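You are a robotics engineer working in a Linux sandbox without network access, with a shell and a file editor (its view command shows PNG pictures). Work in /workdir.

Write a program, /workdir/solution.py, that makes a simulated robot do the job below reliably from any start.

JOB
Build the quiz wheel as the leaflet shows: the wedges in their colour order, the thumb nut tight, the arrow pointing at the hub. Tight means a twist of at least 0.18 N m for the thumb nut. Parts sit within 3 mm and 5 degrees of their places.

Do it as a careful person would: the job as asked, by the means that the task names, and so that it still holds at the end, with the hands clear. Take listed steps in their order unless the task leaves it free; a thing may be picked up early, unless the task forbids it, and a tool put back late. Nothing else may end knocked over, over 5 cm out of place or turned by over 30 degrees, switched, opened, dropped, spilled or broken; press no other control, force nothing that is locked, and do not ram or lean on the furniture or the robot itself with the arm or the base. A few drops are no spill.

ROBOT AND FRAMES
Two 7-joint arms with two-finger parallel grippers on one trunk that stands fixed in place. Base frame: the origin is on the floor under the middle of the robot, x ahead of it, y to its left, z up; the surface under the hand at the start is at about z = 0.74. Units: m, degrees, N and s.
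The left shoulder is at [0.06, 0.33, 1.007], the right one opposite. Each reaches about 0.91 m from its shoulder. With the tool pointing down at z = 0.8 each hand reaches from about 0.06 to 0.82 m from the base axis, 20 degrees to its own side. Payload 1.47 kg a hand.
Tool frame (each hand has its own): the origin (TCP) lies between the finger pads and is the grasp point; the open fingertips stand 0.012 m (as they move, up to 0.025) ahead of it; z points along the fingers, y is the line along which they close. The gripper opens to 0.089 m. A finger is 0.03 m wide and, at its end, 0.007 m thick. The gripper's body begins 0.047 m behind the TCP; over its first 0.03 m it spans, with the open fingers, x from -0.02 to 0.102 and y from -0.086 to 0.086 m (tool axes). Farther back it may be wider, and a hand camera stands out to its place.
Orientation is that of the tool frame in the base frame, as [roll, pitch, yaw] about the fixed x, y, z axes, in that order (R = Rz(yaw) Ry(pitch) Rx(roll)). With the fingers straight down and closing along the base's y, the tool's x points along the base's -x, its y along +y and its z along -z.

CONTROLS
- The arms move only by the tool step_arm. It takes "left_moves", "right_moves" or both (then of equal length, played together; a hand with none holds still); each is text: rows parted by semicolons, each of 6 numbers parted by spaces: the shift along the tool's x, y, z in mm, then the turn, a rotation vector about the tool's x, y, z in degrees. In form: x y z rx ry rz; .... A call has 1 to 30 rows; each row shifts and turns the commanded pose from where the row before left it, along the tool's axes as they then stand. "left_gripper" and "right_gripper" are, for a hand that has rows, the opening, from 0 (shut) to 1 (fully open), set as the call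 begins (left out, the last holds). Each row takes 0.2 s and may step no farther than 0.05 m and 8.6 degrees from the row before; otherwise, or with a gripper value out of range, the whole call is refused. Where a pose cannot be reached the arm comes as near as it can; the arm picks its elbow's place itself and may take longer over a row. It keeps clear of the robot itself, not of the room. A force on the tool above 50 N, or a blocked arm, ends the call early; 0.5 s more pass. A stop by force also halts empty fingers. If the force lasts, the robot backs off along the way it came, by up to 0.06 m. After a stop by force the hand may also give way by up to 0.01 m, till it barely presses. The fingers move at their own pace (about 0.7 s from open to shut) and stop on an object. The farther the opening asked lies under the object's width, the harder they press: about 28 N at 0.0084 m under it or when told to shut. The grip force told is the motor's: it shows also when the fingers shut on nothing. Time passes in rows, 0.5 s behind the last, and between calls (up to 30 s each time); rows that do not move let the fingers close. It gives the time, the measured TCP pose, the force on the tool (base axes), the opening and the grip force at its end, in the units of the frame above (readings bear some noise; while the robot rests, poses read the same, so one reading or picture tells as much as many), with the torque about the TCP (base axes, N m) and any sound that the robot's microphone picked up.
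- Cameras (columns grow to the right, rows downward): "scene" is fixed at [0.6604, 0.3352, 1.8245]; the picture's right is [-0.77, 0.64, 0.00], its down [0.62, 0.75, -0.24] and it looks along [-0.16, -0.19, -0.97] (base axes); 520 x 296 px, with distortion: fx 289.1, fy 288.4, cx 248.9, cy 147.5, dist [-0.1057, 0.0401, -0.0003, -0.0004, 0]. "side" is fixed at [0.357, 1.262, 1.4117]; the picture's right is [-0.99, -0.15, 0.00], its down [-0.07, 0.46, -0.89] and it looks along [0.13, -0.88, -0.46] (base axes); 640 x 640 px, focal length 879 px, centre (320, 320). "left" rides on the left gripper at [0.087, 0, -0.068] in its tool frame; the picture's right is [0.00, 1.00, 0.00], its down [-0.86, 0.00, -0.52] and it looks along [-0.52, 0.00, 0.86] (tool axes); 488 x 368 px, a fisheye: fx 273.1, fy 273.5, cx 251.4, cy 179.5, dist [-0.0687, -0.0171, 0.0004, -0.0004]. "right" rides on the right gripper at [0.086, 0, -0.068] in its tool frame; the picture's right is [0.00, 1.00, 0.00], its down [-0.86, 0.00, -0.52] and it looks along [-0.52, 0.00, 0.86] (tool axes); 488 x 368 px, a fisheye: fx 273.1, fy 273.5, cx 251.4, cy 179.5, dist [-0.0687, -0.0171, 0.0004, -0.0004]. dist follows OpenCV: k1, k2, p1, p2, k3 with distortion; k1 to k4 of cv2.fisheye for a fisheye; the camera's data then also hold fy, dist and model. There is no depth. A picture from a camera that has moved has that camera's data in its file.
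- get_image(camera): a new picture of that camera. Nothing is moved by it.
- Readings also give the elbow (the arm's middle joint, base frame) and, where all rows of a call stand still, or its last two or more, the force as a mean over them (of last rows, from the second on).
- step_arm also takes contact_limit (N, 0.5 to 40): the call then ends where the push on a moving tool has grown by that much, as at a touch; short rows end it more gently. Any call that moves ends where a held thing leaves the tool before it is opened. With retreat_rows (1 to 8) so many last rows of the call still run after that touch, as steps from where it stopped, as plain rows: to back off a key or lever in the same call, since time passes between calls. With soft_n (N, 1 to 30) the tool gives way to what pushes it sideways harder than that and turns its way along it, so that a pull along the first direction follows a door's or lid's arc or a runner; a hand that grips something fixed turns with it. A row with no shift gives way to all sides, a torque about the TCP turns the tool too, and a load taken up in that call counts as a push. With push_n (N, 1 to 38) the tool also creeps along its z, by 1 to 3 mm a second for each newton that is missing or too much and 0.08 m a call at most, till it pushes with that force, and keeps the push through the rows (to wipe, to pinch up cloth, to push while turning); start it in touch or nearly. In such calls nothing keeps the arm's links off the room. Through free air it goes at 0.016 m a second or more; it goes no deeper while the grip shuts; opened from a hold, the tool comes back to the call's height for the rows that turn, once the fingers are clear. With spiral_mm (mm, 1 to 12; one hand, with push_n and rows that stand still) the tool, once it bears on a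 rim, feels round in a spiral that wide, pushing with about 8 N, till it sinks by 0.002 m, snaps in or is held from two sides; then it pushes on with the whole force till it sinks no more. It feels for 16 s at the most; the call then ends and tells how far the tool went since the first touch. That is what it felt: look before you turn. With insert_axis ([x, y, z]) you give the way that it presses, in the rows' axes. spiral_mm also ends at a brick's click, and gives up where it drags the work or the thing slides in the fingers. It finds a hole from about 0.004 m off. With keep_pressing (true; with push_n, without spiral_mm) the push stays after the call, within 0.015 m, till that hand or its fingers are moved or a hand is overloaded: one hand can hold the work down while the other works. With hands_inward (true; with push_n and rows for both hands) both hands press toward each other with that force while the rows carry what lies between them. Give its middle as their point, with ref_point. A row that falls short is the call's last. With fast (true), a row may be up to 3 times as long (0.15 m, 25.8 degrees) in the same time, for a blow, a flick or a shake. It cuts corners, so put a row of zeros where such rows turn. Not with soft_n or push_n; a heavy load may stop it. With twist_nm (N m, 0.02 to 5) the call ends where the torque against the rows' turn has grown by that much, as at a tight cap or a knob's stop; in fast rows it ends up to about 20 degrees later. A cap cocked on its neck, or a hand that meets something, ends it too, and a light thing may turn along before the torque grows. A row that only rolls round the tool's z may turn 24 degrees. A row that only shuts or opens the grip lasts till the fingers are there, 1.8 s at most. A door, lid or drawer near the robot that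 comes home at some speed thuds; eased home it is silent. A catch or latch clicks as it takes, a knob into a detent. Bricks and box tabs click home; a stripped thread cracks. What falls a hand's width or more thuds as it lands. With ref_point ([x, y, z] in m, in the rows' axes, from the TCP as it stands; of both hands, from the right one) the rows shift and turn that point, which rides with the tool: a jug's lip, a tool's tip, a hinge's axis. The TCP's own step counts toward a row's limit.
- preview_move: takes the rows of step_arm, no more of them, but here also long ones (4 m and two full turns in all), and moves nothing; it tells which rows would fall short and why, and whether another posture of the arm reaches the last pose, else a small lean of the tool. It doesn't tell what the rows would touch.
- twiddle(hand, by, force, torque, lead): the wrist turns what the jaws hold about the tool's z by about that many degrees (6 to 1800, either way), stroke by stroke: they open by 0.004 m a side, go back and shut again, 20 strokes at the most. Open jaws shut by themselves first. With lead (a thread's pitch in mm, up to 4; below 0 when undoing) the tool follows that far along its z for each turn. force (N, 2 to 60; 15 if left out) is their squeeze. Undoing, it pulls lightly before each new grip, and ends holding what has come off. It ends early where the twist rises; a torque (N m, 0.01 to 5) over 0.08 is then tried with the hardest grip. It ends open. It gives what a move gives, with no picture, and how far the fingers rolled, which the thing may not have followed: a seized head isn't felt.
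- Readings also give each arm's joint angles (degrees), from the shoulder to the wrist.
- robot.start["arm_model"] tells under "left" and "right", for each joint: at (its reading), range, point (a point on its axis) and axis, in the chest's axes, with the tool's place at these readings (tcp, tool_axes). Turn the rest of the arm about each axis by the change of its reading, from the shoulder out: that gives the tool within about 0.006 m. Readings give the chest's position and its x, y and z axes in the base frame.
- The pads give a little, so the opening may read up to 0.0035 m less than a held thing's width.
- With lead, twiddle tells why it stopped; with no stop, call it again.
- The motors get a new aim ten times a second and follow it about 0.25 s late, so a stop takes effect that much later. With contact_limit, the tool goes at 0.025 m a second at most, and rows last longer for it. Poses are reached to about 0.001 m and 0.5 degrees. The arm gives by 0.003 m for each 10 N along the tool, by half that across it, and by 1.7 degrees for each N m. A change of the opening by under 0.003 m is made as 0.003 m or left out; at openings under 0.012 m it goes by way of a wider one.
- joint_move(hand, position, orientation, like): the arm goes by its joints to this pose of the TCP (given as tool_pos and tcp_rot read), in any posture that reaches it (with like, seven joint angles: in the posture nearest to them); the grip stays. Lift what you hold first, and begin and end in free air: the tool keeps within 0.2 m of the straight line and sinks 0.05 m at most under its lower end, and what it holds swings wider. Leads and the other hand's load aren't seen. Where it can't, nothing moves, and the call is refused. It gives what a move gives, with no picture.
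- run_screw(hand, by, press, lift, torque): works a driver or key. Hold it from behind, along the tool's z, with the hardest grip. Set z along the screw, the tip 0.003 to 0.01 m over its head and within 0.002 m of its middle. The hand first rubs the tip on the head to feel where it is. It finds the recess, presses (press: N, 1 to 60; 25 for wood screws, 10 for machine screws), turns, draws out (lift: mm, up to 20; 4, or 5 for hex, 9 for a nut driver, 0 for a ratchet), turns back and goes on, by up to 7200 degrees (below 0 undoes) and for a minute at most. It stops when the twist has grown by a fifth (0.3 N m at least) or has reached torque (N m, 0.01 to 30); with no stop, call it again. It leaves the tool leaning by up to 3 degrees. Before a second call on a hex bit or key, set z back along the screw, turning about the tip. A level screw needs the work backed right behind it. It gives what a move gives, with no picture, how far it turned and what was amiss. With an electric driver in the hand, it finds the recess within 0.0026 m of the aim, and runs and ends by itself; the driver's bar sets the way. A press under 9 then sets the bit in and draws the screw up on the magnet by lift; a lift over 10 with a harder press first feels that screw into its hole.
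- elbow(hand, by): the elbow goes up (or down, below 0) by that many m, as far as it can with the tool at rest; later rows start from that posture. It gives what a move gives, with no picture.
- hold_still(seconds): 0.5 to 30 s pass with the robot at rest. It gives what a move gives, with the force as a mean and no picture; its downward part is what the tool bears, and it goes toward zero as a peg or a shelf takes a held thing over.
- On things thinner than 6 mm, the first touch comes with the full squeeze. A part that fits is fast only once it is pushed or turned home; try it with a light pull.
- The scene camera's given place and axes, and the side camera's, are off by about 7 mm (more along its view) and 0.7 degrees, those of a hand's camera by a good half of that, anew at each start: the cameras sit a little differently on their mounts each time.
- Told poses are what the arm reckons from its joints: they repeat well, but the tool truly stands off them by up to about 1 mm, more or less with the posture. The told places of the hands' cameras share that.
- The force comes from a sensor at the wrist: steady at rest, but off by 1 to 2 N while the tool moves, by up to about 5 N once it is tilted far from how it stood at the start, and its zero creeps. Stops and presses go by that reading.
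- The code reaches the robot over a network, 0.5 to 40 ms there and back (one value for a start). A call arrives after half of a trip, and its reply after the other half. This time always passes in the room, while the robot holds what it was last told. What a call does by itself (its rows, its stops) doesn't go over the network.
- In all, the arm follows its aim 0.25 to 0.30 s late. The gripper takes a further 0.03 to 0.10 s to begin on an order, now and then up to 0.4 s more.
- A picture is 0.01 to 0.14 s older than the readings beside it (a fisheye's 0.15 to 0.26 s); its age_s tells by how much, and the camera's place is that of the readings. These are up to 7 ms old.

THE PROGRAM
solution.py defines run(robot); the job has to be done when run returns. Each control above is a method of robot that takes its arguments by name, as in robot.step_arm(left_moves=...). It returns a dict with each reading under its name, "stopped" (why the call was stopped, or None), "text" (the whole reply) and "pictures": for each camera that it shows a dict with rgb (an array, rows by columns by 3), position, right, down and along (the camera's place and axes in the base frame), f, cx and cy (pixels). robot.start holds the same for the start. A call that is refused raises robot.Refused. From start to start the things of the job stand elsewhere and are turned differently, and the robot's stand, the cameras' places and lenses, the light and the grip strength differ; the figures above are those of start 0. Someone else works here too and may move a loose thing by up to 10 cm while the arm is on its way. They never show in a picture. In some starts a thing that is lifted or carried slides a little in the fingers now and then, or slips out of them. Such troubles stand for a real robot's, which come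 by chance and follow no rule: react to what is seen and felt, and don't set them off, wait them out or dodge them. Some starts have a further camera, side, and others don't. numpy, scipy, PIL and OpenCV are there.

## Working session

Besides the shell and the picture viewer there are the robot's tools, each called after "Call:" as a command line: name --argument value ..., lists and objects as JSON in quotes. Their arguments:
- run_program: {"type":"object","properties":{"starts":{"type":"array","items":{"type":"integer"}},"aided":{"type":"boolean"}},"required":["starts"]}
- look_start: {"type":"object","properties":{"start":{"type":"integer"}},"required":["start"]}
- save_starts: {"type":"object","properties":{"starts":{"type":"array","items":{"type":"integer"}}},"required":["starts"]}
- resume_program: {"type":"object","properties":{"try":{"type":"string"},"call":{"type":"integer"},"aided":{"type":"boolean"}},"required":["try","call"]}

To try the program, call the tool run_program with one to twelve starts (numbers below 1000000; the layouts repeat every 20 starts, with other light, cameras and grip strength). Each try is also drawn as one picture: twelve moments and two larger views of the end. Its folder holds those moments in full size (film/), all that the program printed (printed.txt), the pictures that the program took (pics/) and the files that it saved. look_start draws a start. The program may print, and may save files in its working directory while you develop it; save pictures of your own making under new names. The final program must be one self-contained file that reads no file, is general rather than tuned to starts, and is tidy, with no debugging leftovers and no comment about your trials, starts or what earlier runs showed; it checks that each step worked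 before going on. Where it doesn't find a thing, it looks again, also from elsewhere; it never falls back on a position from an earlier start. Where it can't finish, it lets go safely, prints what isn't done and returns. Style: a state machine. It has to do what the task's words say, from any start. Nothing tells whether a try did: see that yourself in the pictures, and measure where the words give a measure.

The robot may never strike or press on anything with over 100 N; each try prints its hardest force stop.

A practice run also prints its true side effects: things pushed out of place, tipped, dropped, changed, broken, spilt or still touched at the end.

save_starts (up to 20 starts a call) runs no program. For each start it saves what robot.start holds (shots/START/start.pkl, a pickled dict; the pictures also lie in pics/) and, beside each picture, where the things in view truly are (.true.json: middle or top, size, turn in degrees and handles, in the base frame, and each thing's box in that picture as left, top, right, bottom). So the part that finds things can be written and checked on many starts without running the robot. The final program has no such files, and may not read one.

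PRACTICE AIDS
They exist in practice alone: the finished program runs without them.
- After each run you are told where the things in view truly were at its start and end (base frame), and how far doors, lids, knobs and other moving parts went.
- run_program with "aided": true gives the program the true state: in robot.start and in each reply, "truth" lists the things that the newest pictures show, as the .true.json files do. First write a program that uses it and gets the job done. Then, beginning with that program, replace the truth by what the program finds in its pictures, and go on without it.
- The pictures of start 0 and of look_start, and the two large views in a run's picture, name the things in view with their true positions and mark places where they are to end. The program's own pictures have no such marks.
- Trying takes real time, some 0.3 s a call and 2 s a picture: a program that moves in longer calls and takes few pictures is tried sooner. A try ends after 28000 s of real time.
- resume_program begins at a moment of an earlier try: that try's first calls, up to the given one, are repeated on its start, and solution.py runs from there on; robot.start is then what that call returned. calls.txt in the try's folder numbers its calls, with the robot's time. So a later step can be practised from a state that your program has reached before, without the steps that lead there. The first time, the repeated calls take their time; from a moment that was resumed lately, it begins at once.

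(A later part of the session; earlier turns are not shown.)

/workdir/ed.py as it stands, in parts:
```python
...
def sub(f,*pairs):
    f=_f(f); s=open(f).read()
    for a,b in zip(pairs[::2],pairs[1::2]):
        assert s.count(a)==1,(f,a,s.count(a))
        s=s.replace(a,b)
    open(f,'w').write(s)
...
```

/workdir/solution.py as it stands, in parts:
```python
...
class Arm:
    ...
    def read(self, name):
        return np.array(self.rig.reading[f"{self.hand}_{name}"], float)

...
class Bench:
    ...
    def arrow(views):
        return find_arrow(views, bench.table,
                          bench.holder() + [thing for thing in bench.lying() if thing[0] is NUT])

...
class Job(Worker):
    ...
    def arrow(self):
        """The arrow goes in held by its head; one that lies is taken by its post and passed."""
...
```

```bash
cd /workdir && cat src/a_geom.py src/c_view.py src/e_parts.py
```

```text
import enum
import functools
import itertools

import cv2
import numpy as np
from scipy import ndimage
from scipy.spatial import cKDTree
from scipy.spatial.transform import Rotation

X, Y, Z = np.eye(3)


# ---------------------------------------------------------------- geometry

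def unit(v):
    return v / np.maximum(np.linalg.norm(v, axis=-1, keepdims=True), 1e-12)


def spin(vector):
    """Rotation matrix of a rotation vector in radians."""
    return cv2.Rodrigues(np.asarray(vector, float))[0]


def turn(axis, degrees):
    return spin(np.asarray(axis) * np.radians(degrees))


def spin_of(matrix):
    return Rotation.from_matrix(matrix).as_rotvec()


def align(a, b):
    """The least rotation that takes direction a to direction b."""
    normal = np.cross(a, b)
    if np.linalg.norm(normal) < 1e-9 and a @ b < 0:
        return turn(unit(np.cross(a, [0.36, 0.48, 0.8])), 180)
    return spin(unit(normal) * np.arctan2(np.linalg.norm(normal), a @ b))


def angle_between(a, b):
    return np.degrees(np.arctan2(np.linalg.norm(np.cross(a, b)), a @ b))


def heading(v):
    return np.degrees(np.arctan2(v[1], v[0]))


def along(degrees):
    return turn(Z, degrees)[:, 0]


def wrap(degrees, period=360):
    return (degrees + period / 2) % period - period / 2


def flat_distance(a, b):
    return np.linalg.norm((np.asarray(a) - np.asarray(b))[..., :2], axis=-1)


class Pose:
    """A rigid placement: position p, and axes as the columns of R."""

    def __init__(self, p=(0, 0, 0), R=np.eye(3)):
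        self.p = np.array(p, float)
        self.R = np.array(R, float)

    def __matmul__(self, other):
        return Pose(self.p + self.R @ other.p, self.R @ other.R)

    def __call__(self, points):
        return np.asarray(points) @ self.R.T + self.p

    def inverse(self):
        return Pose(-self.R.T @ self.p, self.R.T)

    def shifted(self, by):
        return Pose(self.p + by, self.R)

    def nudged(self, step):
        """Shifted by step[:3] and turned about its origin by step[3:], in the outer axes."""
        return Pose(self.p + step[:3], spin(step[3:6]) @ self.R)

    def levelled(self):
        return Pose(self.p, turn(Z, self.yaw))

    def toward(self, other, share):
        return Pose(self.p + share * (other.p - self.p),
                    self.R @ spin(share * spin_of(self.R.T @ other.R)))

    def gap(self, other):
        """Distance in metres and angle in degrees to another pose."""
        return (np.linalg.norm(self.p - other.p),
                np.degrees(np.linalg.norm(spin_of(self.R.T @ other.R))))

    @property
    def yaw(self):
        return heading(self.R[:, 0])

    @property
    def tilt(self):
        return angle_between(self.R[:, 2], Z)


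def circle(radius, count=48):
    angles = np.arange(count) * 2 * np.pi / count
    return radius * np.c_[np.cos(angles), np.sin(angles)]


def rectangle(x0, x1, y0, y1):
    return np.array([[x0, y0], [x1, y0], [x1, y1], [x0, y1]])


class Prism:
    """A convex outline (anticlockwise) drawn out along z, with sample points on its edges."""

    def __init__(self, outline, z0, z1, step=0.002, hole=False):
        outline = np.asarray(outline, float)
        n = len(outline)
        sides = np.roll(outline, -1, 0) - outline
        outward = unit(np.c_[sides[:, 1], -sides[:, 0], np.zeros(n)])
        self.hole, self.height = hole, z1 - z0
        self.normals = np.vstack([outward, Z, -Z])
        self.offsets = np.r_[(outward[:, :2] * outline).sum(1), z1, -z0]
        self.corners = np.vstack([np.c_[outline, np.full(n, z)] for z in (z0, z1)])
        rows = []
        for i in range(n):
            j = (i + 1) % n
            low, high = self.corners[i], self.corners[n + i]
            for a, b, faces in ((high, self.corners[n + j], (i, n)),
                                (low, self.corners[j], (i, n + 1)),
                                (low, high, (i, (i - 1) % n))):
                count = max(1, round(np.linalg.norm(b - a) / step))
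                rows += [np.r_[a + (b - a) * (k + 0.5) / count, unit(b - a), faces]
                         for k in range(count)]
        rows = np.array(rows)
        self.points, self.tangents = rows[:, :3], rows[:, 3:6]
        self.faces = rows[:, 6:].astype(int)
        self.bulge = unit(self.normals[self.faces].sum(1))
        self.on_top = self.faces[:, 1] == n
        self.upright = self.faces[:, 1] < n

    def entry(self, eye, points):
        """Where the rays from eye (0) through the points (1) enter; inf where they miss."""
        rate = (points - eye) @ self.normals.T
        rate[np.abs(rate) < 1e-12] = 1e-12
        t = (self.offsets - self.normals @ eye) / rate
        enter = np.where(rate < 0, t, 0).max(1)
        leave = np.where(rate > 0, t, np.inf).min(1)
        return np.where(enter < leave, enter, np.inf)

    def depth(self, points):
        """How far inside the points are; negative outside."""
        return (self.offsets - points @ self.normals.T).min(-1)


# ---------------------------------------------------------------- pictures

class Camera:
    """What is learned about a hand camera: the error of its mount and its colour cast."""

    def __init__(self):
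        self.error = np.zeros(6)
        self.gain = np.ones(3)


def finger_tip(width):
    """How far the fingertips stand ahead of the TCP at this opening."""
    return np.sqrt(0.055 ** 2 - (width / 2 - 0.009) ** 2) - 0.030


def finger_blocks(width):
    """The room that fingers and gripper body take up in the hand camera's picture."""
    inner, tip = width / 2, finger_tip(width)
    spans = [(0.0165, inner - 0.0005, inner + 0.009, tip + 0.0015),
             (0.0185, inner - 0.0005, inner + 0.018, tip - 0.019),
             (0.021, max(inner - 0.02, 0.0), inner + 0.04, tip - 0.048)]
    blocks = [Prism(rectangle(-x, x, *sorted((side * y0, side * y1))), -0.1, z, step=1)
              for x, y0, y1, z in spans for side in (-1, 1)]
    return blocks + [Prism(rectangle(-0.04, 0.04, -0.06, 0.06), -0.1, -0.046, step=1)]


class View:
    """One picture of a fisheye hand camera, with the hand's pose and opening. The camera's
    place is reckoned from the hand's, so that what is seen can be reached as it is seen."""

    def __init__(self, picture, camera, tool, width):
        self.camera, self.tool = camera, tool
        self.raw = picture["rgb"].astype(np.float32)
        axes = np.c_[picture["right"], picture["down"], picture["along"]]
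        self.told = Pose(tool(CAMERA_PLACE), Rotation.from_matrix(axes).as_matrix())
        self.focal = np.array([picture["f"], picture.get("fy", picture["f"])])
        self.centre = np.array([picture["cx"], picture["cy"]])
        self.dist = np.r_[np.asarray(picture["dist"], float)[3::-1], 1.0]
        self.fingers = finger_blocks(width)
        self.maps = {}

    @property
    def pose(self):
        return self.told @ Pose().nudged(self.camera.error)

    def project(self, points, pose=None):
        pose = pose or self.pose
        local = (np.asarray(points) - pose.p) @ pose.R
        radius = np.maximum(np.hypot(local[..., 0], local[..., 1]), 1e-9)
        theta = np.minimum(np.arctan2(radius, local[..., 2]), 1.5)
        bent = theta * np.polyval(self.dist, theta ** 2)
        return local[..., :2] * (bent / radius)[..., None] * self.focal + self.centre

    def rays(self, pixels):
        offset = (np.asarray(pixels, float) - self.centre) / self.focal
        table = np.linspace(0, 1.4, 400)
        theta = np.interp(np.linalg.norm(offset, axis=-1),
                          table * np.polyval(self.dist, table ** 2), table)[..., None]
        return np.concatenate([unit(offset) * np.sin(theta), np.cos(theta)], -1) @ self.pose.R.T

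    def on_plane(self, pixels, height):
        rays, eye = self.rays(pixels), self.pose.p
        return eye + rays * (height - eye[2]) / np.minimum(rays[..., 2:], -1e-3)

    def sees(self, points, margin=4):
        """Which points lie in the picture and are not behind the hand itself."""
        pixels = self.project(points)
        size = np.array(self.raw.shape[1::-1])
        good = ((pixels > margin) & (pixels < size - 1 - margin)).all(1)
        good &= np.linalg.norm((pixels - self.centre) / self.focal, axis=1) < 0.86
        to_tool = self.tool.inverse()
        eye, local = to_tool(self.pose.p), to_tool(points)
        for block in self.fingers:
            good &= block.entry(eye, local) > 1
        return good

    def map(self, name):
        """The white-balanced picture ("rgb"), or how much each pixel shows a named colour."""
        if name not in self.maps:
            if name == "rgb":
                self.maps[name] = self.raw * self.camera.gain.astype(np.float32)
            else:
                self.maps[name] = colour_score(self.map("rgb"), name)
        return self.maps[name]

    def sample(self, name, pixels):
        image = self.map(name)
        pixels = np.asarray(pixels, np.float32)
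        if pixels.size == 0:
            return np.zeros(pixels.shape[:-1] + image.shape[2:], np.float32)
        grid = pixels if pixels.ndim == 3 else pixels[None]
        values = cv2.remap(image, grid, None, cv2.INTER_LINEAR, borderMode=cv2.BORDER_REPLICATE)
        return values if pixels.ndim == 3 else values[0]


# ---------------------------------------------------------------- the parts

def ring(radius, bore, height, colour, edges):
    """A ring whose origin is the middle of its underside."""
    return Shape([Prism(circle(radius, 40), 0, height), Prism(circle(bore, 20), 0, height, hole=True)],
                 colour, edges)


def wedge_outline():
    inner, outer, gap, half = 0.021, 0.095, 0.00038, np.radians(22.5)
    arc = np.linspace(-1, 1, 9) * (half - np.arcsin(gap / outer))
    y = inner * np.tan(half) - gap / np.cos(half)
    outline = np.vstack([[inner, -y], outer * np.c_[np.cos(arc), np.sin(arc)], [inner, y]])
    return outline - [KNOB_RADIUS, 0]


WEDGE_ORDER = ("green", "red", "yellow", "blue") * 2    # anticlockwise, from the arrow's left

BASE_HEIGHT = 0.022
SHOULDER_HEIGHT, STUD_HEIGHT = 0.0425, 0.0615           # of the axle, above the base
SOCKET_DISTANCE, SOCKET_DEPTH = 0.122, 0.017
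BOARD_HEIGHT = 0.012
COLLAR_HEIGHT, DISC_HEIGHT, NUT_HEIGHT = 0.012, 0.009, 0.016
DISH_FLOOR, DISH_RIM, HUB_HEIGHT = 0.005, 0.012, 0.030
KNOB_RADIUS = 0.0495                                    # from the axle to a seated wedge's knob
WEDGE_HEIGHT, KNOB_HEIGHT = 0.010, 0.026
HEAD_BOTTOM, ARROW_HEIGHT = 0.0623, 0.074

# The base's origin is at the axle's foot, with x toward the socket.
BASE_OUTLINE = rectangle(-0.115, 0.145, -0.085, 0.085)
BASE = Shape([Prism(BASE_OUTLINE, -BASE_HEIGHT, 0, step=0.004),
              Prism(rectangle(-0.006, 0.006, -0.006, 0.006) + [SOCKET_DISTANCE, 0], -0.01, 0,
                    hole=True)],
             "wood", "top", caps=[Prism(circle(0.007, 12), 0, STUD_HEIGHT)])
# The parts board's origin is the middle of its top; its pegs and holder stand along -x.
BOARD_OUTLINE = rectangle(-0.150, 0.150, -0.152, 0.152)
BOARD = Shape([Prism(BOARD_OUTLINE, -BOARD_HEIGHT, 0, step=0.006)], "wood", "top")
PEGS = Shape([Prism(circle(0.003, 8) + [-0.118, y], 0, 0.006) for y in (0.110, 0.040, -0.030)],
             "wood", "top")
HOLDER_PLACE = Pose([-0.118, -0.115, 0.024])
HOLDER = Shape([Prism(rectangle(-0.014, 0.014, -0.014, 0.014), -0.024, 0),
                Prism(rectangle(-0.0063, 0.0063, -0.0063, 0.0063), -0.02, 0, hole=True)], "wood", "top")
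# The leaflet's origin is the middle of its lower edge, with x up its face.
LEAFLET = Shape([Prism(rectangle(0, 0.32, -0.3, 0.3), -0.1, 0, step=0.02)], None, None)
COLLAR = ring(0.015, 0.0073, COLLAR_HEIGHT, "pale", "top")
DISC = ring(0.0229, 0.0046, DISC_HEIGHT, "steel", "top")
NUT = Shape([Prism(circle(0.0156, 40), 0.004, NUT_HEIGHT),
             Prism(circle(0.004, 16), 0, NUT_HEIGHT, hole=True)], "orange", "all")
DISH = Shape([Prism(circle(0.0998, 120), 0, DISH_RIM, step=0.005)], "black", "outline",
             caps=[Prism(circle(0.020, 20), 0, HUB_HEIGHT)])
# A wedge's origin is under its knob, with x toward its rim.
WEDGES = {colour: Shape([Prism(wedge_outline(), 0, WEDGE_HEIGHT, step=0.0025)], colour, "outline",
                        caps=[Prism(circle(0.0068, 12), WEDGE_HEIGHT, KNOB_HEIGHT)])
          for colour in WEDGE_ORDER}
# The arrow's origin is the foot of its post, with x toward its point.
HEAD_OUTLINE = np.array([[-7, -13.6], [6.5, -13.6], [41.4, 0], [6.5, 13.6], [-7, 13.6]]) / 1000
ARROW = Shape([Prism(rectangle(-0.006, 0.006, -0.006, 0.006), 0, HEAD_BOTTOM),
               Prism(HEAD_OUTLINE, HEAD_BOTTOM, ARROW_HEIGHT)], "orange", "outline")


def wedge(number):
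    return WEDGES[WEDGE_ORDER[number]]


def laid_wedge(number):
    """A wedge as it shows in the dish, where even a colour paled by glare tells it from the rest."""
    return wedge(number).using("top", colour=f"faint {WEDGE_ORDER[number]}")
```

```bash
cd /workdir && cat src/f_find.py && sed -n '80,200p' src/h_bench.py
```

```text
# ---------------------------------------------------------------- finding the parts

NEAREST = 0.17      # nothing of the job lies nearer to the robot than this x


def balance_colours(view):
    """Set the camera's colour gains so that the table reads grey."""
    brightest, darkest = view.raw.max(2), view.raw.min(2)
    pale = view.raw[(brightest > 70) & (brightest < 250) & (darkest > 0.75 * brightest)]
    if len(pale) > 1000:
        view.camera.gain = 1 / np.median(pale / pale.mean(1, keepdims=True), 0)
        view.maps.clear()


def level(shift, height, yaw):
    """The spread for fitting something that lies level."""
    return [shift, shift, height, 0.01, 0.01, yaw]


def loose(shift, degrees):
    """The spread for fitting something that may lean."""
    return [shift] * 3 + [degrees] * 3


def best_apart(fits, apart, count):
    """The likely fits that rest on so many edge points, best first, one to a place."""
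    kept = []
    for fit in sorted(fits, key=lambda fit: -fit.support):
        if (fit.support > 0.5 and fit.count > count
                and all(flat_distance(fit.pose.p, other.pose.p) > apart for other in kept)):
            kept.append(fit)
    return kept


def match_outline(view, colour, outline, height, yaws, least, hidden=0.0):
    """Level poses at which an outline has the colour just inside it and none just outside,
    leaving out what lies within the hidden radius."""
    cell = (view.pose.p[2] - height) / 90
    steps = np.arange(-120, 120) * cell
    points = view.on_plane(view.centre, height) + steps[None, :, None] * X + steps[:, None, None] * Y
    coarse = points[::4, ::4]
    seen = view.sees(coarse.reshape(-1, 3)).reshape(coarse.shape[:2])
    chart = (view.sample(colour, view.project(points)) - 0.5) * np.kron(seen, np.ones((4, 4)))
    size = np.linalg.norm(outline, axis=1).max()
    half, scores = int(size / cell) + 5, []
    shown = np.hypot(*np.mgrid[-half:half + 1, -half:half + 1]) * cell >= hidden
    for yaw in yaws:
        mask = np.zeros((2 * half + 1,) * 2, np.uint8)
        corners = outline @ turn(Z, yaw)[:2, :2].T / cell + half
        cv2.fillPoly(mask, [np.round(corners * 16).astype(np.int32)], 1, shift=4)
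        inside = shown & (mask > 0) & (ndimage.distance_transform_edt(mask) < 3.5)
        outside = shown & (mask == 0) & (ndimage.distance_transform_edt(1 - mask) < 3.5)
        stencil = inside / inside.sum() - outside / outside.sum()
        scores.append(cv2.filter2D(chart, -1, stencil, borderType=cv2.BORDER_CONSTANT))
    best, score, found = np.argmax(scores, 0), np.max(scores, 0), []
    while len(found) < 5 and score.max() > least:
        peak = np.unravel_index(np.argmax(score), score.shape)
        found.append(Pose(points[peak], turn(Z, yaws[best[peak]])))
        score[flat_distance(points, points[peak]) < 0.5 * size] = -1
    return found


def hole_contrast(view, spot, radius):
    """How much a spot on a level wooden face differs from the wood around it."""
    spots = spot + np.c_[np.vstack([[0, 0], circle(radius, 8)]), np.zeros(9)]
    colours = view.sample("rgb", view.project(spots))
    around = np.median(colours[1:], 0)
    return view.sees(spots[:1])[0] * np.abs(colours[0] / (around + 1) - 1).max()


def find_base(view, table, shape):
    """The base's pose, with the socket telling its ends apart; None if it is not in view.
    The shape is that of the base alone, or of the base with the dish that covers it."""
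    middle, covered = BASE_OUTLINE.mean(0), len(shape.members) > 1
    fits = []
    for guess in match_outline(view, "wood", BASE_OUTLINE - middle, table + BASE_HEIGHT,
                               range(-90, 90, 4), 0.45 - 0.1 * covered, 0.118 * covered):
        for half_turn in (0, 180):
            pose = guess @ Pose(R=turn(Z, half_turn)) @ Pose(-np.r_[middle, 0])
            fit = fit_shape(shape, pose, [view], level(0.01, 0.01, 5))
            socket = hole_contrast(view, fit.pose(SOCKET_DISTANCE * X), 0.014)
            if socket > 0.3 and fit.support > 0.7:
                fits.append(fit)
    return next((fit.pose for fit in best_apart(fits, 0.1, 110)), None)


def find_board(views, table):
    """The parts board's pose, with the arrow's holder telling its corners apart; or None."""
    best, best_score = None, 0.5
    for guess in match_outline(views[0], "wood", BOARD_OUTLINE, table + BOARD_HEIGHT,
                               range(-45, 45, 3), 0.3):
        for quarter in range(0, 360, 90):
            fit = fit_shape(BOARD, guess @ Pose(R=turn(Z, quarter)), views, level(0.01, 0.001, 4))
            holder = fit_shape(HOLDER, fit.pose @ HOLDER_PLACE, views, level(0.002, 0.001, 2), (3, 2))
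            hole = np.mean([hole_contrast(view, holder.pose.p, 0.011) for view in views])
            if fit.support > 0.5 and holder.support + hole > best_score:
                best, best_score = fit.pose, holder.support + hole
    return best


def find_dish(views, table):
    fits = [fit_shape(DISH, guess.shifted(-DISH_RIM * Z), views, [0.01, 0.01, 0.015, 4, 4, 0.01])
            for height in (0.02, 0.05)
            for guess in match_outline(views[0], "black", circle(0.1), table + height, [0], 0.5)]
    return best_apart(fits, 0.05, 100)


def find_wedges(views, table, shape):
    """Wedges of one colour, of which one may lie on another."""
    fits = [fit_shape(shape, guess.shifted(-0.007 * Z), views, loose(0.01, 10), (10, 7, 5, 3, 2, 2))
            for height in (0.013, 0.05)
            for guess in match_outline(views[0], shape.colour, wedge_outline(), table + height,
                                       range(0, 360, 10), 0.45)]
    fits = sorted(best_apart(fits, 0.035, 90), key=lambda fit: fit.pose.p[2])
    for k in range(1, len(fits)):
        below = [(shape, fit.pose) for fit in fits[:k]]
        fits[k] = fit_shape(shape, fits[k].pose, views, loose(0.005, 10), (5, 3, 2, 2), below)
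    return best_apart(fits, 0.035, 90)


def blobs(view, mask, table, least, most):
    """The pixels of each patch in the mask that would cover between least and most m^2."""
    count, labels, stats, centres = cv2.connectedComponentsWithStats(mask.astype(np.uint8))
    pixel_size = np.linalg.norm(view.on_plane(centres[1:], table + 0.02) - view.pose.p,
                                axis=1) / view.focal[0]
    areas = stats[1:, cv2.CC_STAT_AREA] * pixel_size ** 2
    return [np.argwhere(labels == 1 + index)[:, ::-1]
            for index in np.flatnonzero((areas > least) & (areas < most))]


def pair_blobs(views, found, table, miss):
    """Blobs of two views whose middles lie on rays that meet just above the table."""
    eyes = np.array([view.pose.p for view in views])
    rays = [[view.rays(blob.mean(0)) for blob in some] for view, some in zip(views, found)]
    for (first, a), (second, b) in itertools.product(*map(zip, found, rays)):
        lengths = np.linalg.lstsq(np.c_[a, -b], eyes[1] - eyes[0], rcond=None)[0]
        ends = eyes + lengths[:, None] * [a, b]
        if np.linalg.norm(ends[0] - ends[1]) < miss and -0.01 < ends[0, 2] - table < 0.1 and ends[0, 0] > NEAREST:
            yield ends.mean(0), (first, second)


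def find_bores(view, table, shape):
    """Dark spots of about the size of a ring's bore, with the ring's colour around them."""
    radius = shape.prisms[1].offsets[0]
    rgb = cv2.GaussianBlur(view.map("rgb"), (0, 0), 0.7)
    light = rgb.min(2) if shape.colour == "pale" else rgb.max(2)
    size = int(1.2 * radius * view.focal[0] / (view.pose.p[2] - table - 0.04)) + 2
    face = cv2.morphologyEx(light, cv2.MORPH_CLOSE,
                            cv2.getStructuringElement(cv2.MORPH_ELLIPSE, (2 * size + 1,) * 2))
    found = []
    for share in (0.66, 0.5, 0.8):
        for blob in blobs(view, (light < share * face) & (face > 45), table, 0.5 * radius ** 2, 5.7 * radius ** 2):
            spread = np.linalg.cholesky(np.cov(blob.T, bias=True) + 0.3 * np.eye(2))
            around = blob.mean(0) + circle(2.8, 16) @ spread.T
            if (view.sample(shape.colour, around).mean() > 0.6 and np.linalg.cond(spread) < 3.5
                    and all(np.linalg.norm(blob.mean(0) - other.mean(0)) > 2 for other in found)):
                found.append(blob)
    return found


def find_rings(views, table, shape):
    """Rings, level or leaning, found by their bores."""
    leans = [turn(along(360 * k / count), lean)
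             for lean, count in ((0, 1), (25, 6), (48, 10)) for k in range(count)]
    fits = []

    def faces_cameras(pose):
        return all(angle_between(pose.R[:, 2], view.pose.p - pose.p) < 72 for view in views)

    for top, _ in pair_blobs(views, [find_bores(view, table, shape) for view in views], table, 0.003):
        guesses = [Pose(top - axes[:, 2] * shape.prisms[1].height, axes) for axes in leans]
        for guess in filter(faces_cameras, guesses):
            fits.append(fit_shape(shape, guess, views, loose(0.004, 15), (5, 3, 2, 2)))
            if fits[-1].support > 0.93:
                break
    return best_apart([fit for fit in fits if faces_cameras(fit.pose)], 0.015, 50)


def find_arrow(views, table, others=()):
    """The arrow in any attitude, found by comparing its silhouette with the orange patches."""
    found = []
    for view in views:
        mask = view.map("orange") > 0.5
        for shape, pose in others:
            if shape.colour == "orange":
                hull = cv2.convexHull(view.project(shape.corners(pose)).astype(np.int32))
                mask &= cv2.fillConvexPoly(np.zeros(mask.shape, np.uint8), hull, 1) == 0
        found.append(blobs(view, mask, table, 0.0005, 0.004))
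    grid = np.mgrid[-0.006:0.042:0.006, -0.012:0.013:0.006, 0.003:0.074:0.008].reshape(3, -1).T
    body = grid[np.max([solid.depth(grid) for solid in ARROW.solids], 0) > -0.0005]
    middle = body.mean(0)
    attitudes = Rotation.random(2500, random_state=0).as_matrix()
    guesses = [pose @ Pose(-0.022 * Z, turn(Z, yaw))
               for shape, pose in others if shape is HOLDER for yaw in range(0, 360, 90)]
    for centre, patches in pair_blobs(views, found, table, 0.015):
        cost = np.zeros(len(attitudes))
        for view, patch in zip(views, patches):
            shadow = view.project(centre + (body - middle) @ attitudes.transpose(0, 2, 1))
            shadow += patch.mean(0) - shadow.mean(1, keepdims=True)
            cost += cKDTree(patch).query(shadow)[0].mean(1)
            for pixel in patch[::len(patch) // 30 + 1]:
                cost += np.linalg.norm(shadow - pixel, axis=2).min(1) / 30
        guesses += [Pose(centre - axes @ middle, axes) for axes in attitudes[np.argsort(cost)[:10]]]
    fits = [fit_shape(ARROW, guess, views, loose(0.03, 25), (12, 9, 6, 4, 3, 2, 2), others)
            for guess in guesses]
    return best_apart(fits, 0.1, 80)
    def obstacles(self, arm):
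        things = self.fixtures() + [(BASE, self.bases[arm])]
        if self.board:
            things += [(BOARD, self.board), (PEGS, self.board)] + self.holder()
        return things + self.assembly(arm)

    def grounded(self, shape, pose):
        """The pose, raised a little if it would have the part sunk in the table or the board."""
        ground = self.fixtures()[:1] + [(BOARD, self.board)] * bool(self.board)
        for rise in np.arange(0, 0.0031, 0.0005):
            if all(clearance(shape, pose.shifted(rise * Z), *thing) > -0.0005 for thing in ground):
                return pose.shifted(rise * Z)
        return pose

    def is_built(self, arm, part, pose):
        return any(shape is part.shape and np.linalg.norm(where.p - pose.p) < 0.012
                   for shape, where in self.assembly(arm))


def catalogue(bench):
    """The parts by name."""
    def rings(shape):
        return lambda views: find_rings(views, bench.table, shape)

    def wedges(colour):
        return lambda views: find_wedges(views, bench.table, WEDGES[colour])

    def arrow(views):
        return find_arrow(views, bench.table,
                          bench.holder() + [thing for thing in bench.lying() if thing[0] is NUT])

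    def dish(views):
        return find_dish(views, bench.table)

    parts = [Part("collar", COLLAR, rings(COLLAR), 0.65, round_grips(0.030, (0.002, 0.005), 48)),
             Part("dish", DISH, dish, 0.7, round_grips(0.040, (0.012,))),
             Part("disc", DISC, rings(DISC), 0.55, round_grips(0.046, (0.0016, 0.004), 36)),
             Part("nut", NUT, rings(NUT), 0.7, round_grips(0.0315, (0.005, 0.008))),
             Part("arrow", ARROW, arrow, 0.72, head_grips() + post_grips() + moving_grips())]
    parts += [Part(f"{colour} wedge", WEDGES[colour], wedges(colour), 0.72, knob_grips())
              for colour in WEDGES]
    return {part.name: part for part in parts}
```

```bash
cd /workdir && cat src/g_plan.py; grep -n '"""\|#' src/d_fit.py | cut -c1-150
```

```text
# ---------------------------------------------------------------- choosing a grip

@functools.lru_cache(maxsize=None)
def hand_shape(width, opening):
    """The room that a hand sweeps as its fingers close from opening to width."""
    inner, outer, tip = width / 2, opening / 2, finger_tip(width)
    fingers = [(0.012, 0.007, 0.0, 0.003), (0.015, 0.008, 0.003, 0.019), (0.017, 0.016, 0.019, 0.048)]
    prisms = [Prism(rectangle(-x, x, *sorted((side * inner, side * (outer + thick)))),
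                    tip - back, tip - front, step=0.005)
              for x, thick, front, back in fingers for side in (-1, 1)]
    body = [(rectangle(-0.020, 0.020, -outer - 0.04, outer + 0.04), -0.077, tip - 0.048),
            (rectangle(0.020, 0.108, -0.025, 0.025), -0.16, -0.047),
            (rectangle(-0.048, 0.048, -0.06, 0.06), -0.25, -0.077)]
    return Shape(prisms + [Prism(*block, step=0.015) for block in body], None, None)


def clearance(shape, pose, other, other_pose):
    """Roughly the least distance between two shapes; negative where they overlap."""
    least = 0.03
    for a, b, relation in ((shape, other, other_pose.inverse() @ pose),
                           (other, shape, pose.inverse() @ other_pose)):
        points = relation(a.cloud)
        for solid in b.solids:
            low, high = solid.corners.min(0) - 0.03, solid.corners.max(0) + 0.03
            near = points[((points > low) & (points < high)).all(1)]
            if len(near):
                least = min(least, -solid.depth(near).max())
    return least


def crowding(hand, tool, obstacles, margin=0.0):
    """A cost for how near the hand comes to the obstacles; inf if it would touch one. The
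    leaflet's place is only roughly known, so its room is costly rather than barred."""
    cost = 0.0
    for shape, pose in obstacles:
        gap = clearance(hand, tool, shape, pose) - margin
        if shape is LEAFLET:
            cost += 200 * max(0, 0.005 - gap)
        elif gap < 0.0004:
            return np.inf
        else:
            cost += 1.5 * ramp(gap, 0.005, 0.0) ** 2
    return cost


def strain(arm, tool):
    """A cost for leaning the hand, and for turning it near the last joint's limit."""
    return (angle_between(tool.R[:, 2], -Z) / 30) ** 2 + (arm.roll(tool) / 130) ** 4


def cheapest(options, further_cost, patience=30):
    """The best of (cost, option) pairs and its cost, after adding a cost that is slow to find.
    The search ends after so many options that are possible at all."""
    best, least = None, np.inf
    for cost, option in sorted(options, key=lambda pair: pair[0]):
        if cost >= least or patience == 0:
            break
        total = cost + further_cost(option)
        patience -= total < np.inf
        if total < least:
            best, least = option, total
    return best, least


class Grip:
    """A way to take a part: the fingertips' pose in the part's frame, and the widths. The
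    hand may sink on from there till the fingertips rest on the part, and the closing pads
    may twist the part about its z. in_hand is its pose in the tool frame after that."""

    def __init__(self, tips, width, slack, cost, kind="round", sink=0.0, twist=0):
        self.tool = tips @ Pose(-finger_tip(width) * Z)
        self.in_hand = (self.tool @ Pose(sink * Z)).inverse() @ Pose(R=turn(Z, twist))
        self.width, self.opening, self.kind, self.sink = width, width + 2 * slack, kind, sink
        self.cost = cost + (0.007 - slack) * 200

    @property
    def hand(self):
        return hand_shape(self.width, self.opening)

    def fouls(self, shape):
        """Whether the hand would meet the part itself anywhere but at the pads."""
        return any(clearance(hand_shape(width, self.opening), self.tool, shape, Pose()) < least
                   for width, least in ((self.width + 0.003, -0.001), (self.opening, 0.0012)))


def round_grips(width, heights, lean=0):
    """Grips across something round, with the fingertips near the first height if they can."""
    grips = []
    for yaw, pitch, height, slack in itertools.product(
            range(0, 360, 15), range(-lean, lean + 1, 12), heights, (0.007, 0.0035)):
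        aside = 0.005 * np.sign(pitch) * along(yaw)
        lift = 0.008 * np.sin(np.radians(abs(pitch)))
        grips.append(Grip(Pose(aside + (height + lift) * Z, hand_axes(yaw, pitch)), width, slack,
                          (pitch / 18) ** 2 + 0.5 * (pitch != 0) + 600 * abs(height - heights[0])))
    return grips


def knob_grips():
    """Grips on a wedge's knob, best upright and with the camera over the wedge."""
    return [Grip(Pose((WEDGE_HEIGHT + 0.0025 + abs(pitch) / 4500) * Z, hand_axes(yaw, pitch)), 0.013, slack,
                 (yaw / 75) ** 4 + abs(pitch) / 3, sink=0.0025)
            for yaw in range(-120, 121, 10) for pitch in (0, -15, 15) for slack in (0.007, 0.0035)]


def head_grips():
    """Grips on the two parallel flanks of the arrow's head."""
    middle = np.array([-0.001, 0, HEAD_BOTTOM + 0.006])
    return [Grip(Pose(middle, hand_axes(yaw, pitch)) @ Pose(0.012 * Z), 0.028, slack,
                 (pitch / 40) ** 2, "head")
            for yaw in (0, 180) for pitch in range(-40, 41, 10) for slack in (0.007, 0.0035)]


def post_grips():
    """Grips across the arrow's post, which leave the head free for the other hand."""
    grips = []
    for side, roll, pitch, flip, height, depth, slack in itertools.product(
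            range(0, 360, 90), (-20, -10, 0, 10, 20), range(-45, 31, 15), (0, 180),
            (0.005, 0.012, 0.021, 0.030), (0.006, 0.003, 0.0005), (0.007, 0.0035)):
        axes = turn(Z, side + roll) @ turn(Y, 90 - pitch) @ turn(Z, flip)
        cost = (roll / 16) ** 2 + (pitch / 40) ** 2 + abs(height - 0.021) * 40 + (0.006 - depth) * 400
        grips.append(Grip(Pose(height * Z, axes) @ Pose(depth * Z), 0.012, slack, cost, "post", twist=roll))
    return grips


def moving_grips():
    """Grips on the two faces of the arrow's point, or on its foot and head, good only for
    moving it out of a tight spot."""
    pinches = [([x, 0, HEAD_BOTTOM + 0.006], 0.012, 5 + x * 50) for x in (0.023, 0.028)]
    pinches.append(([0, 0, ARROW_HEIGHT / 2], ARROW_HEIGHT, 6))
    return [Grip(Pose(middle, turn(Z, side) @ turn(X, 90) @ turn(Z, flip)) @ Pose(depth * Z),
                 width, slack, cost - depth * 200, "moving")
            for (middle, width, cost), side, flip, depth, slack in itertools.product(
                pinches, range(0, 360, 15), (0, 180), (0.006, 0.002), (0.007, 0.0035))]
3:# ---------------------------------------------------------------- fitting shapes to pictures
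5:# Hue, the hue's half width, and the saturations between which a colour fades in.
18:    """From 0 to 1, how well each pixel shows the named colour."""
38:    """A part as prisms. Its colour helps to tell its edges from others: by "outline" only
40:    The edges show so far inside the true ones as trim tells."""
63:        """Visible edge points in the shape's own frame, with their pixels and outward normals."""
111:    """Shapes at fixed places in one frame, to be fitted as a whole."""
118:    """Offset of the likeliest edge along each normal, in pixels, and how clear it is."""
142:    """A fitted pose, and the share of the shape's visible edges that the pictures bear out."""
160:    """Robust Gauss-Newton steps on residuals(x), with x drawn toward prior by spread."""
174:    """Move a shape from guess till its edges meet those in the views. spread holds how far
175:    it may be off: metres along the three axes, then degrees about them."""
199:    """Fit a shape close to the first guess; where that fit is poor, try wide around them all."""
210:    """Find the camera's mount error together with the pose of a level shape that stands
211:    still in all the views, at a known height. Gives that pose and its support."""
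```

```bash
cd /workdir && python3 - <<'EOF'
from ed import sub
sub('src/f_find.py','count, labels, stats, centres = cv2','_, labels, stats, centres = cv2')
s=open('src/a_geom.py').read()
doc='''"""Builds the quiz wheel: collar, dish, eight wedges, hub disc, thumb nut and arrow.

The parts are found by fitting their known shapes to pictures of the hand cameras, and are
joined by touch. A state machine (Job) runs the leaflet's steps, checks each one and tries
it again after a setback. Units are metres, degrees and newtons.
"""
'''
open('src/a_geom.py','w').write(doc+s)
EOF
./build.sh && python3 -c "import solution" && head -12 solution.py && cp solution.py final_036.py
```

```text
1948 solution.py
"""Builds the quiz wheel: collar, dish, eight wedges, hub disc, thumb nut and arrow.

The parts are found by fitting their known shapes to pictures of the hand cameras, and are
joined by touch. A state machine (Job) runs the leaflet's steps, checks each one and tries
it again after a setback. Units are metres, degrees and newtons.
"""
import enum
import functools
import itertools

import cv2
import numpy as np
```

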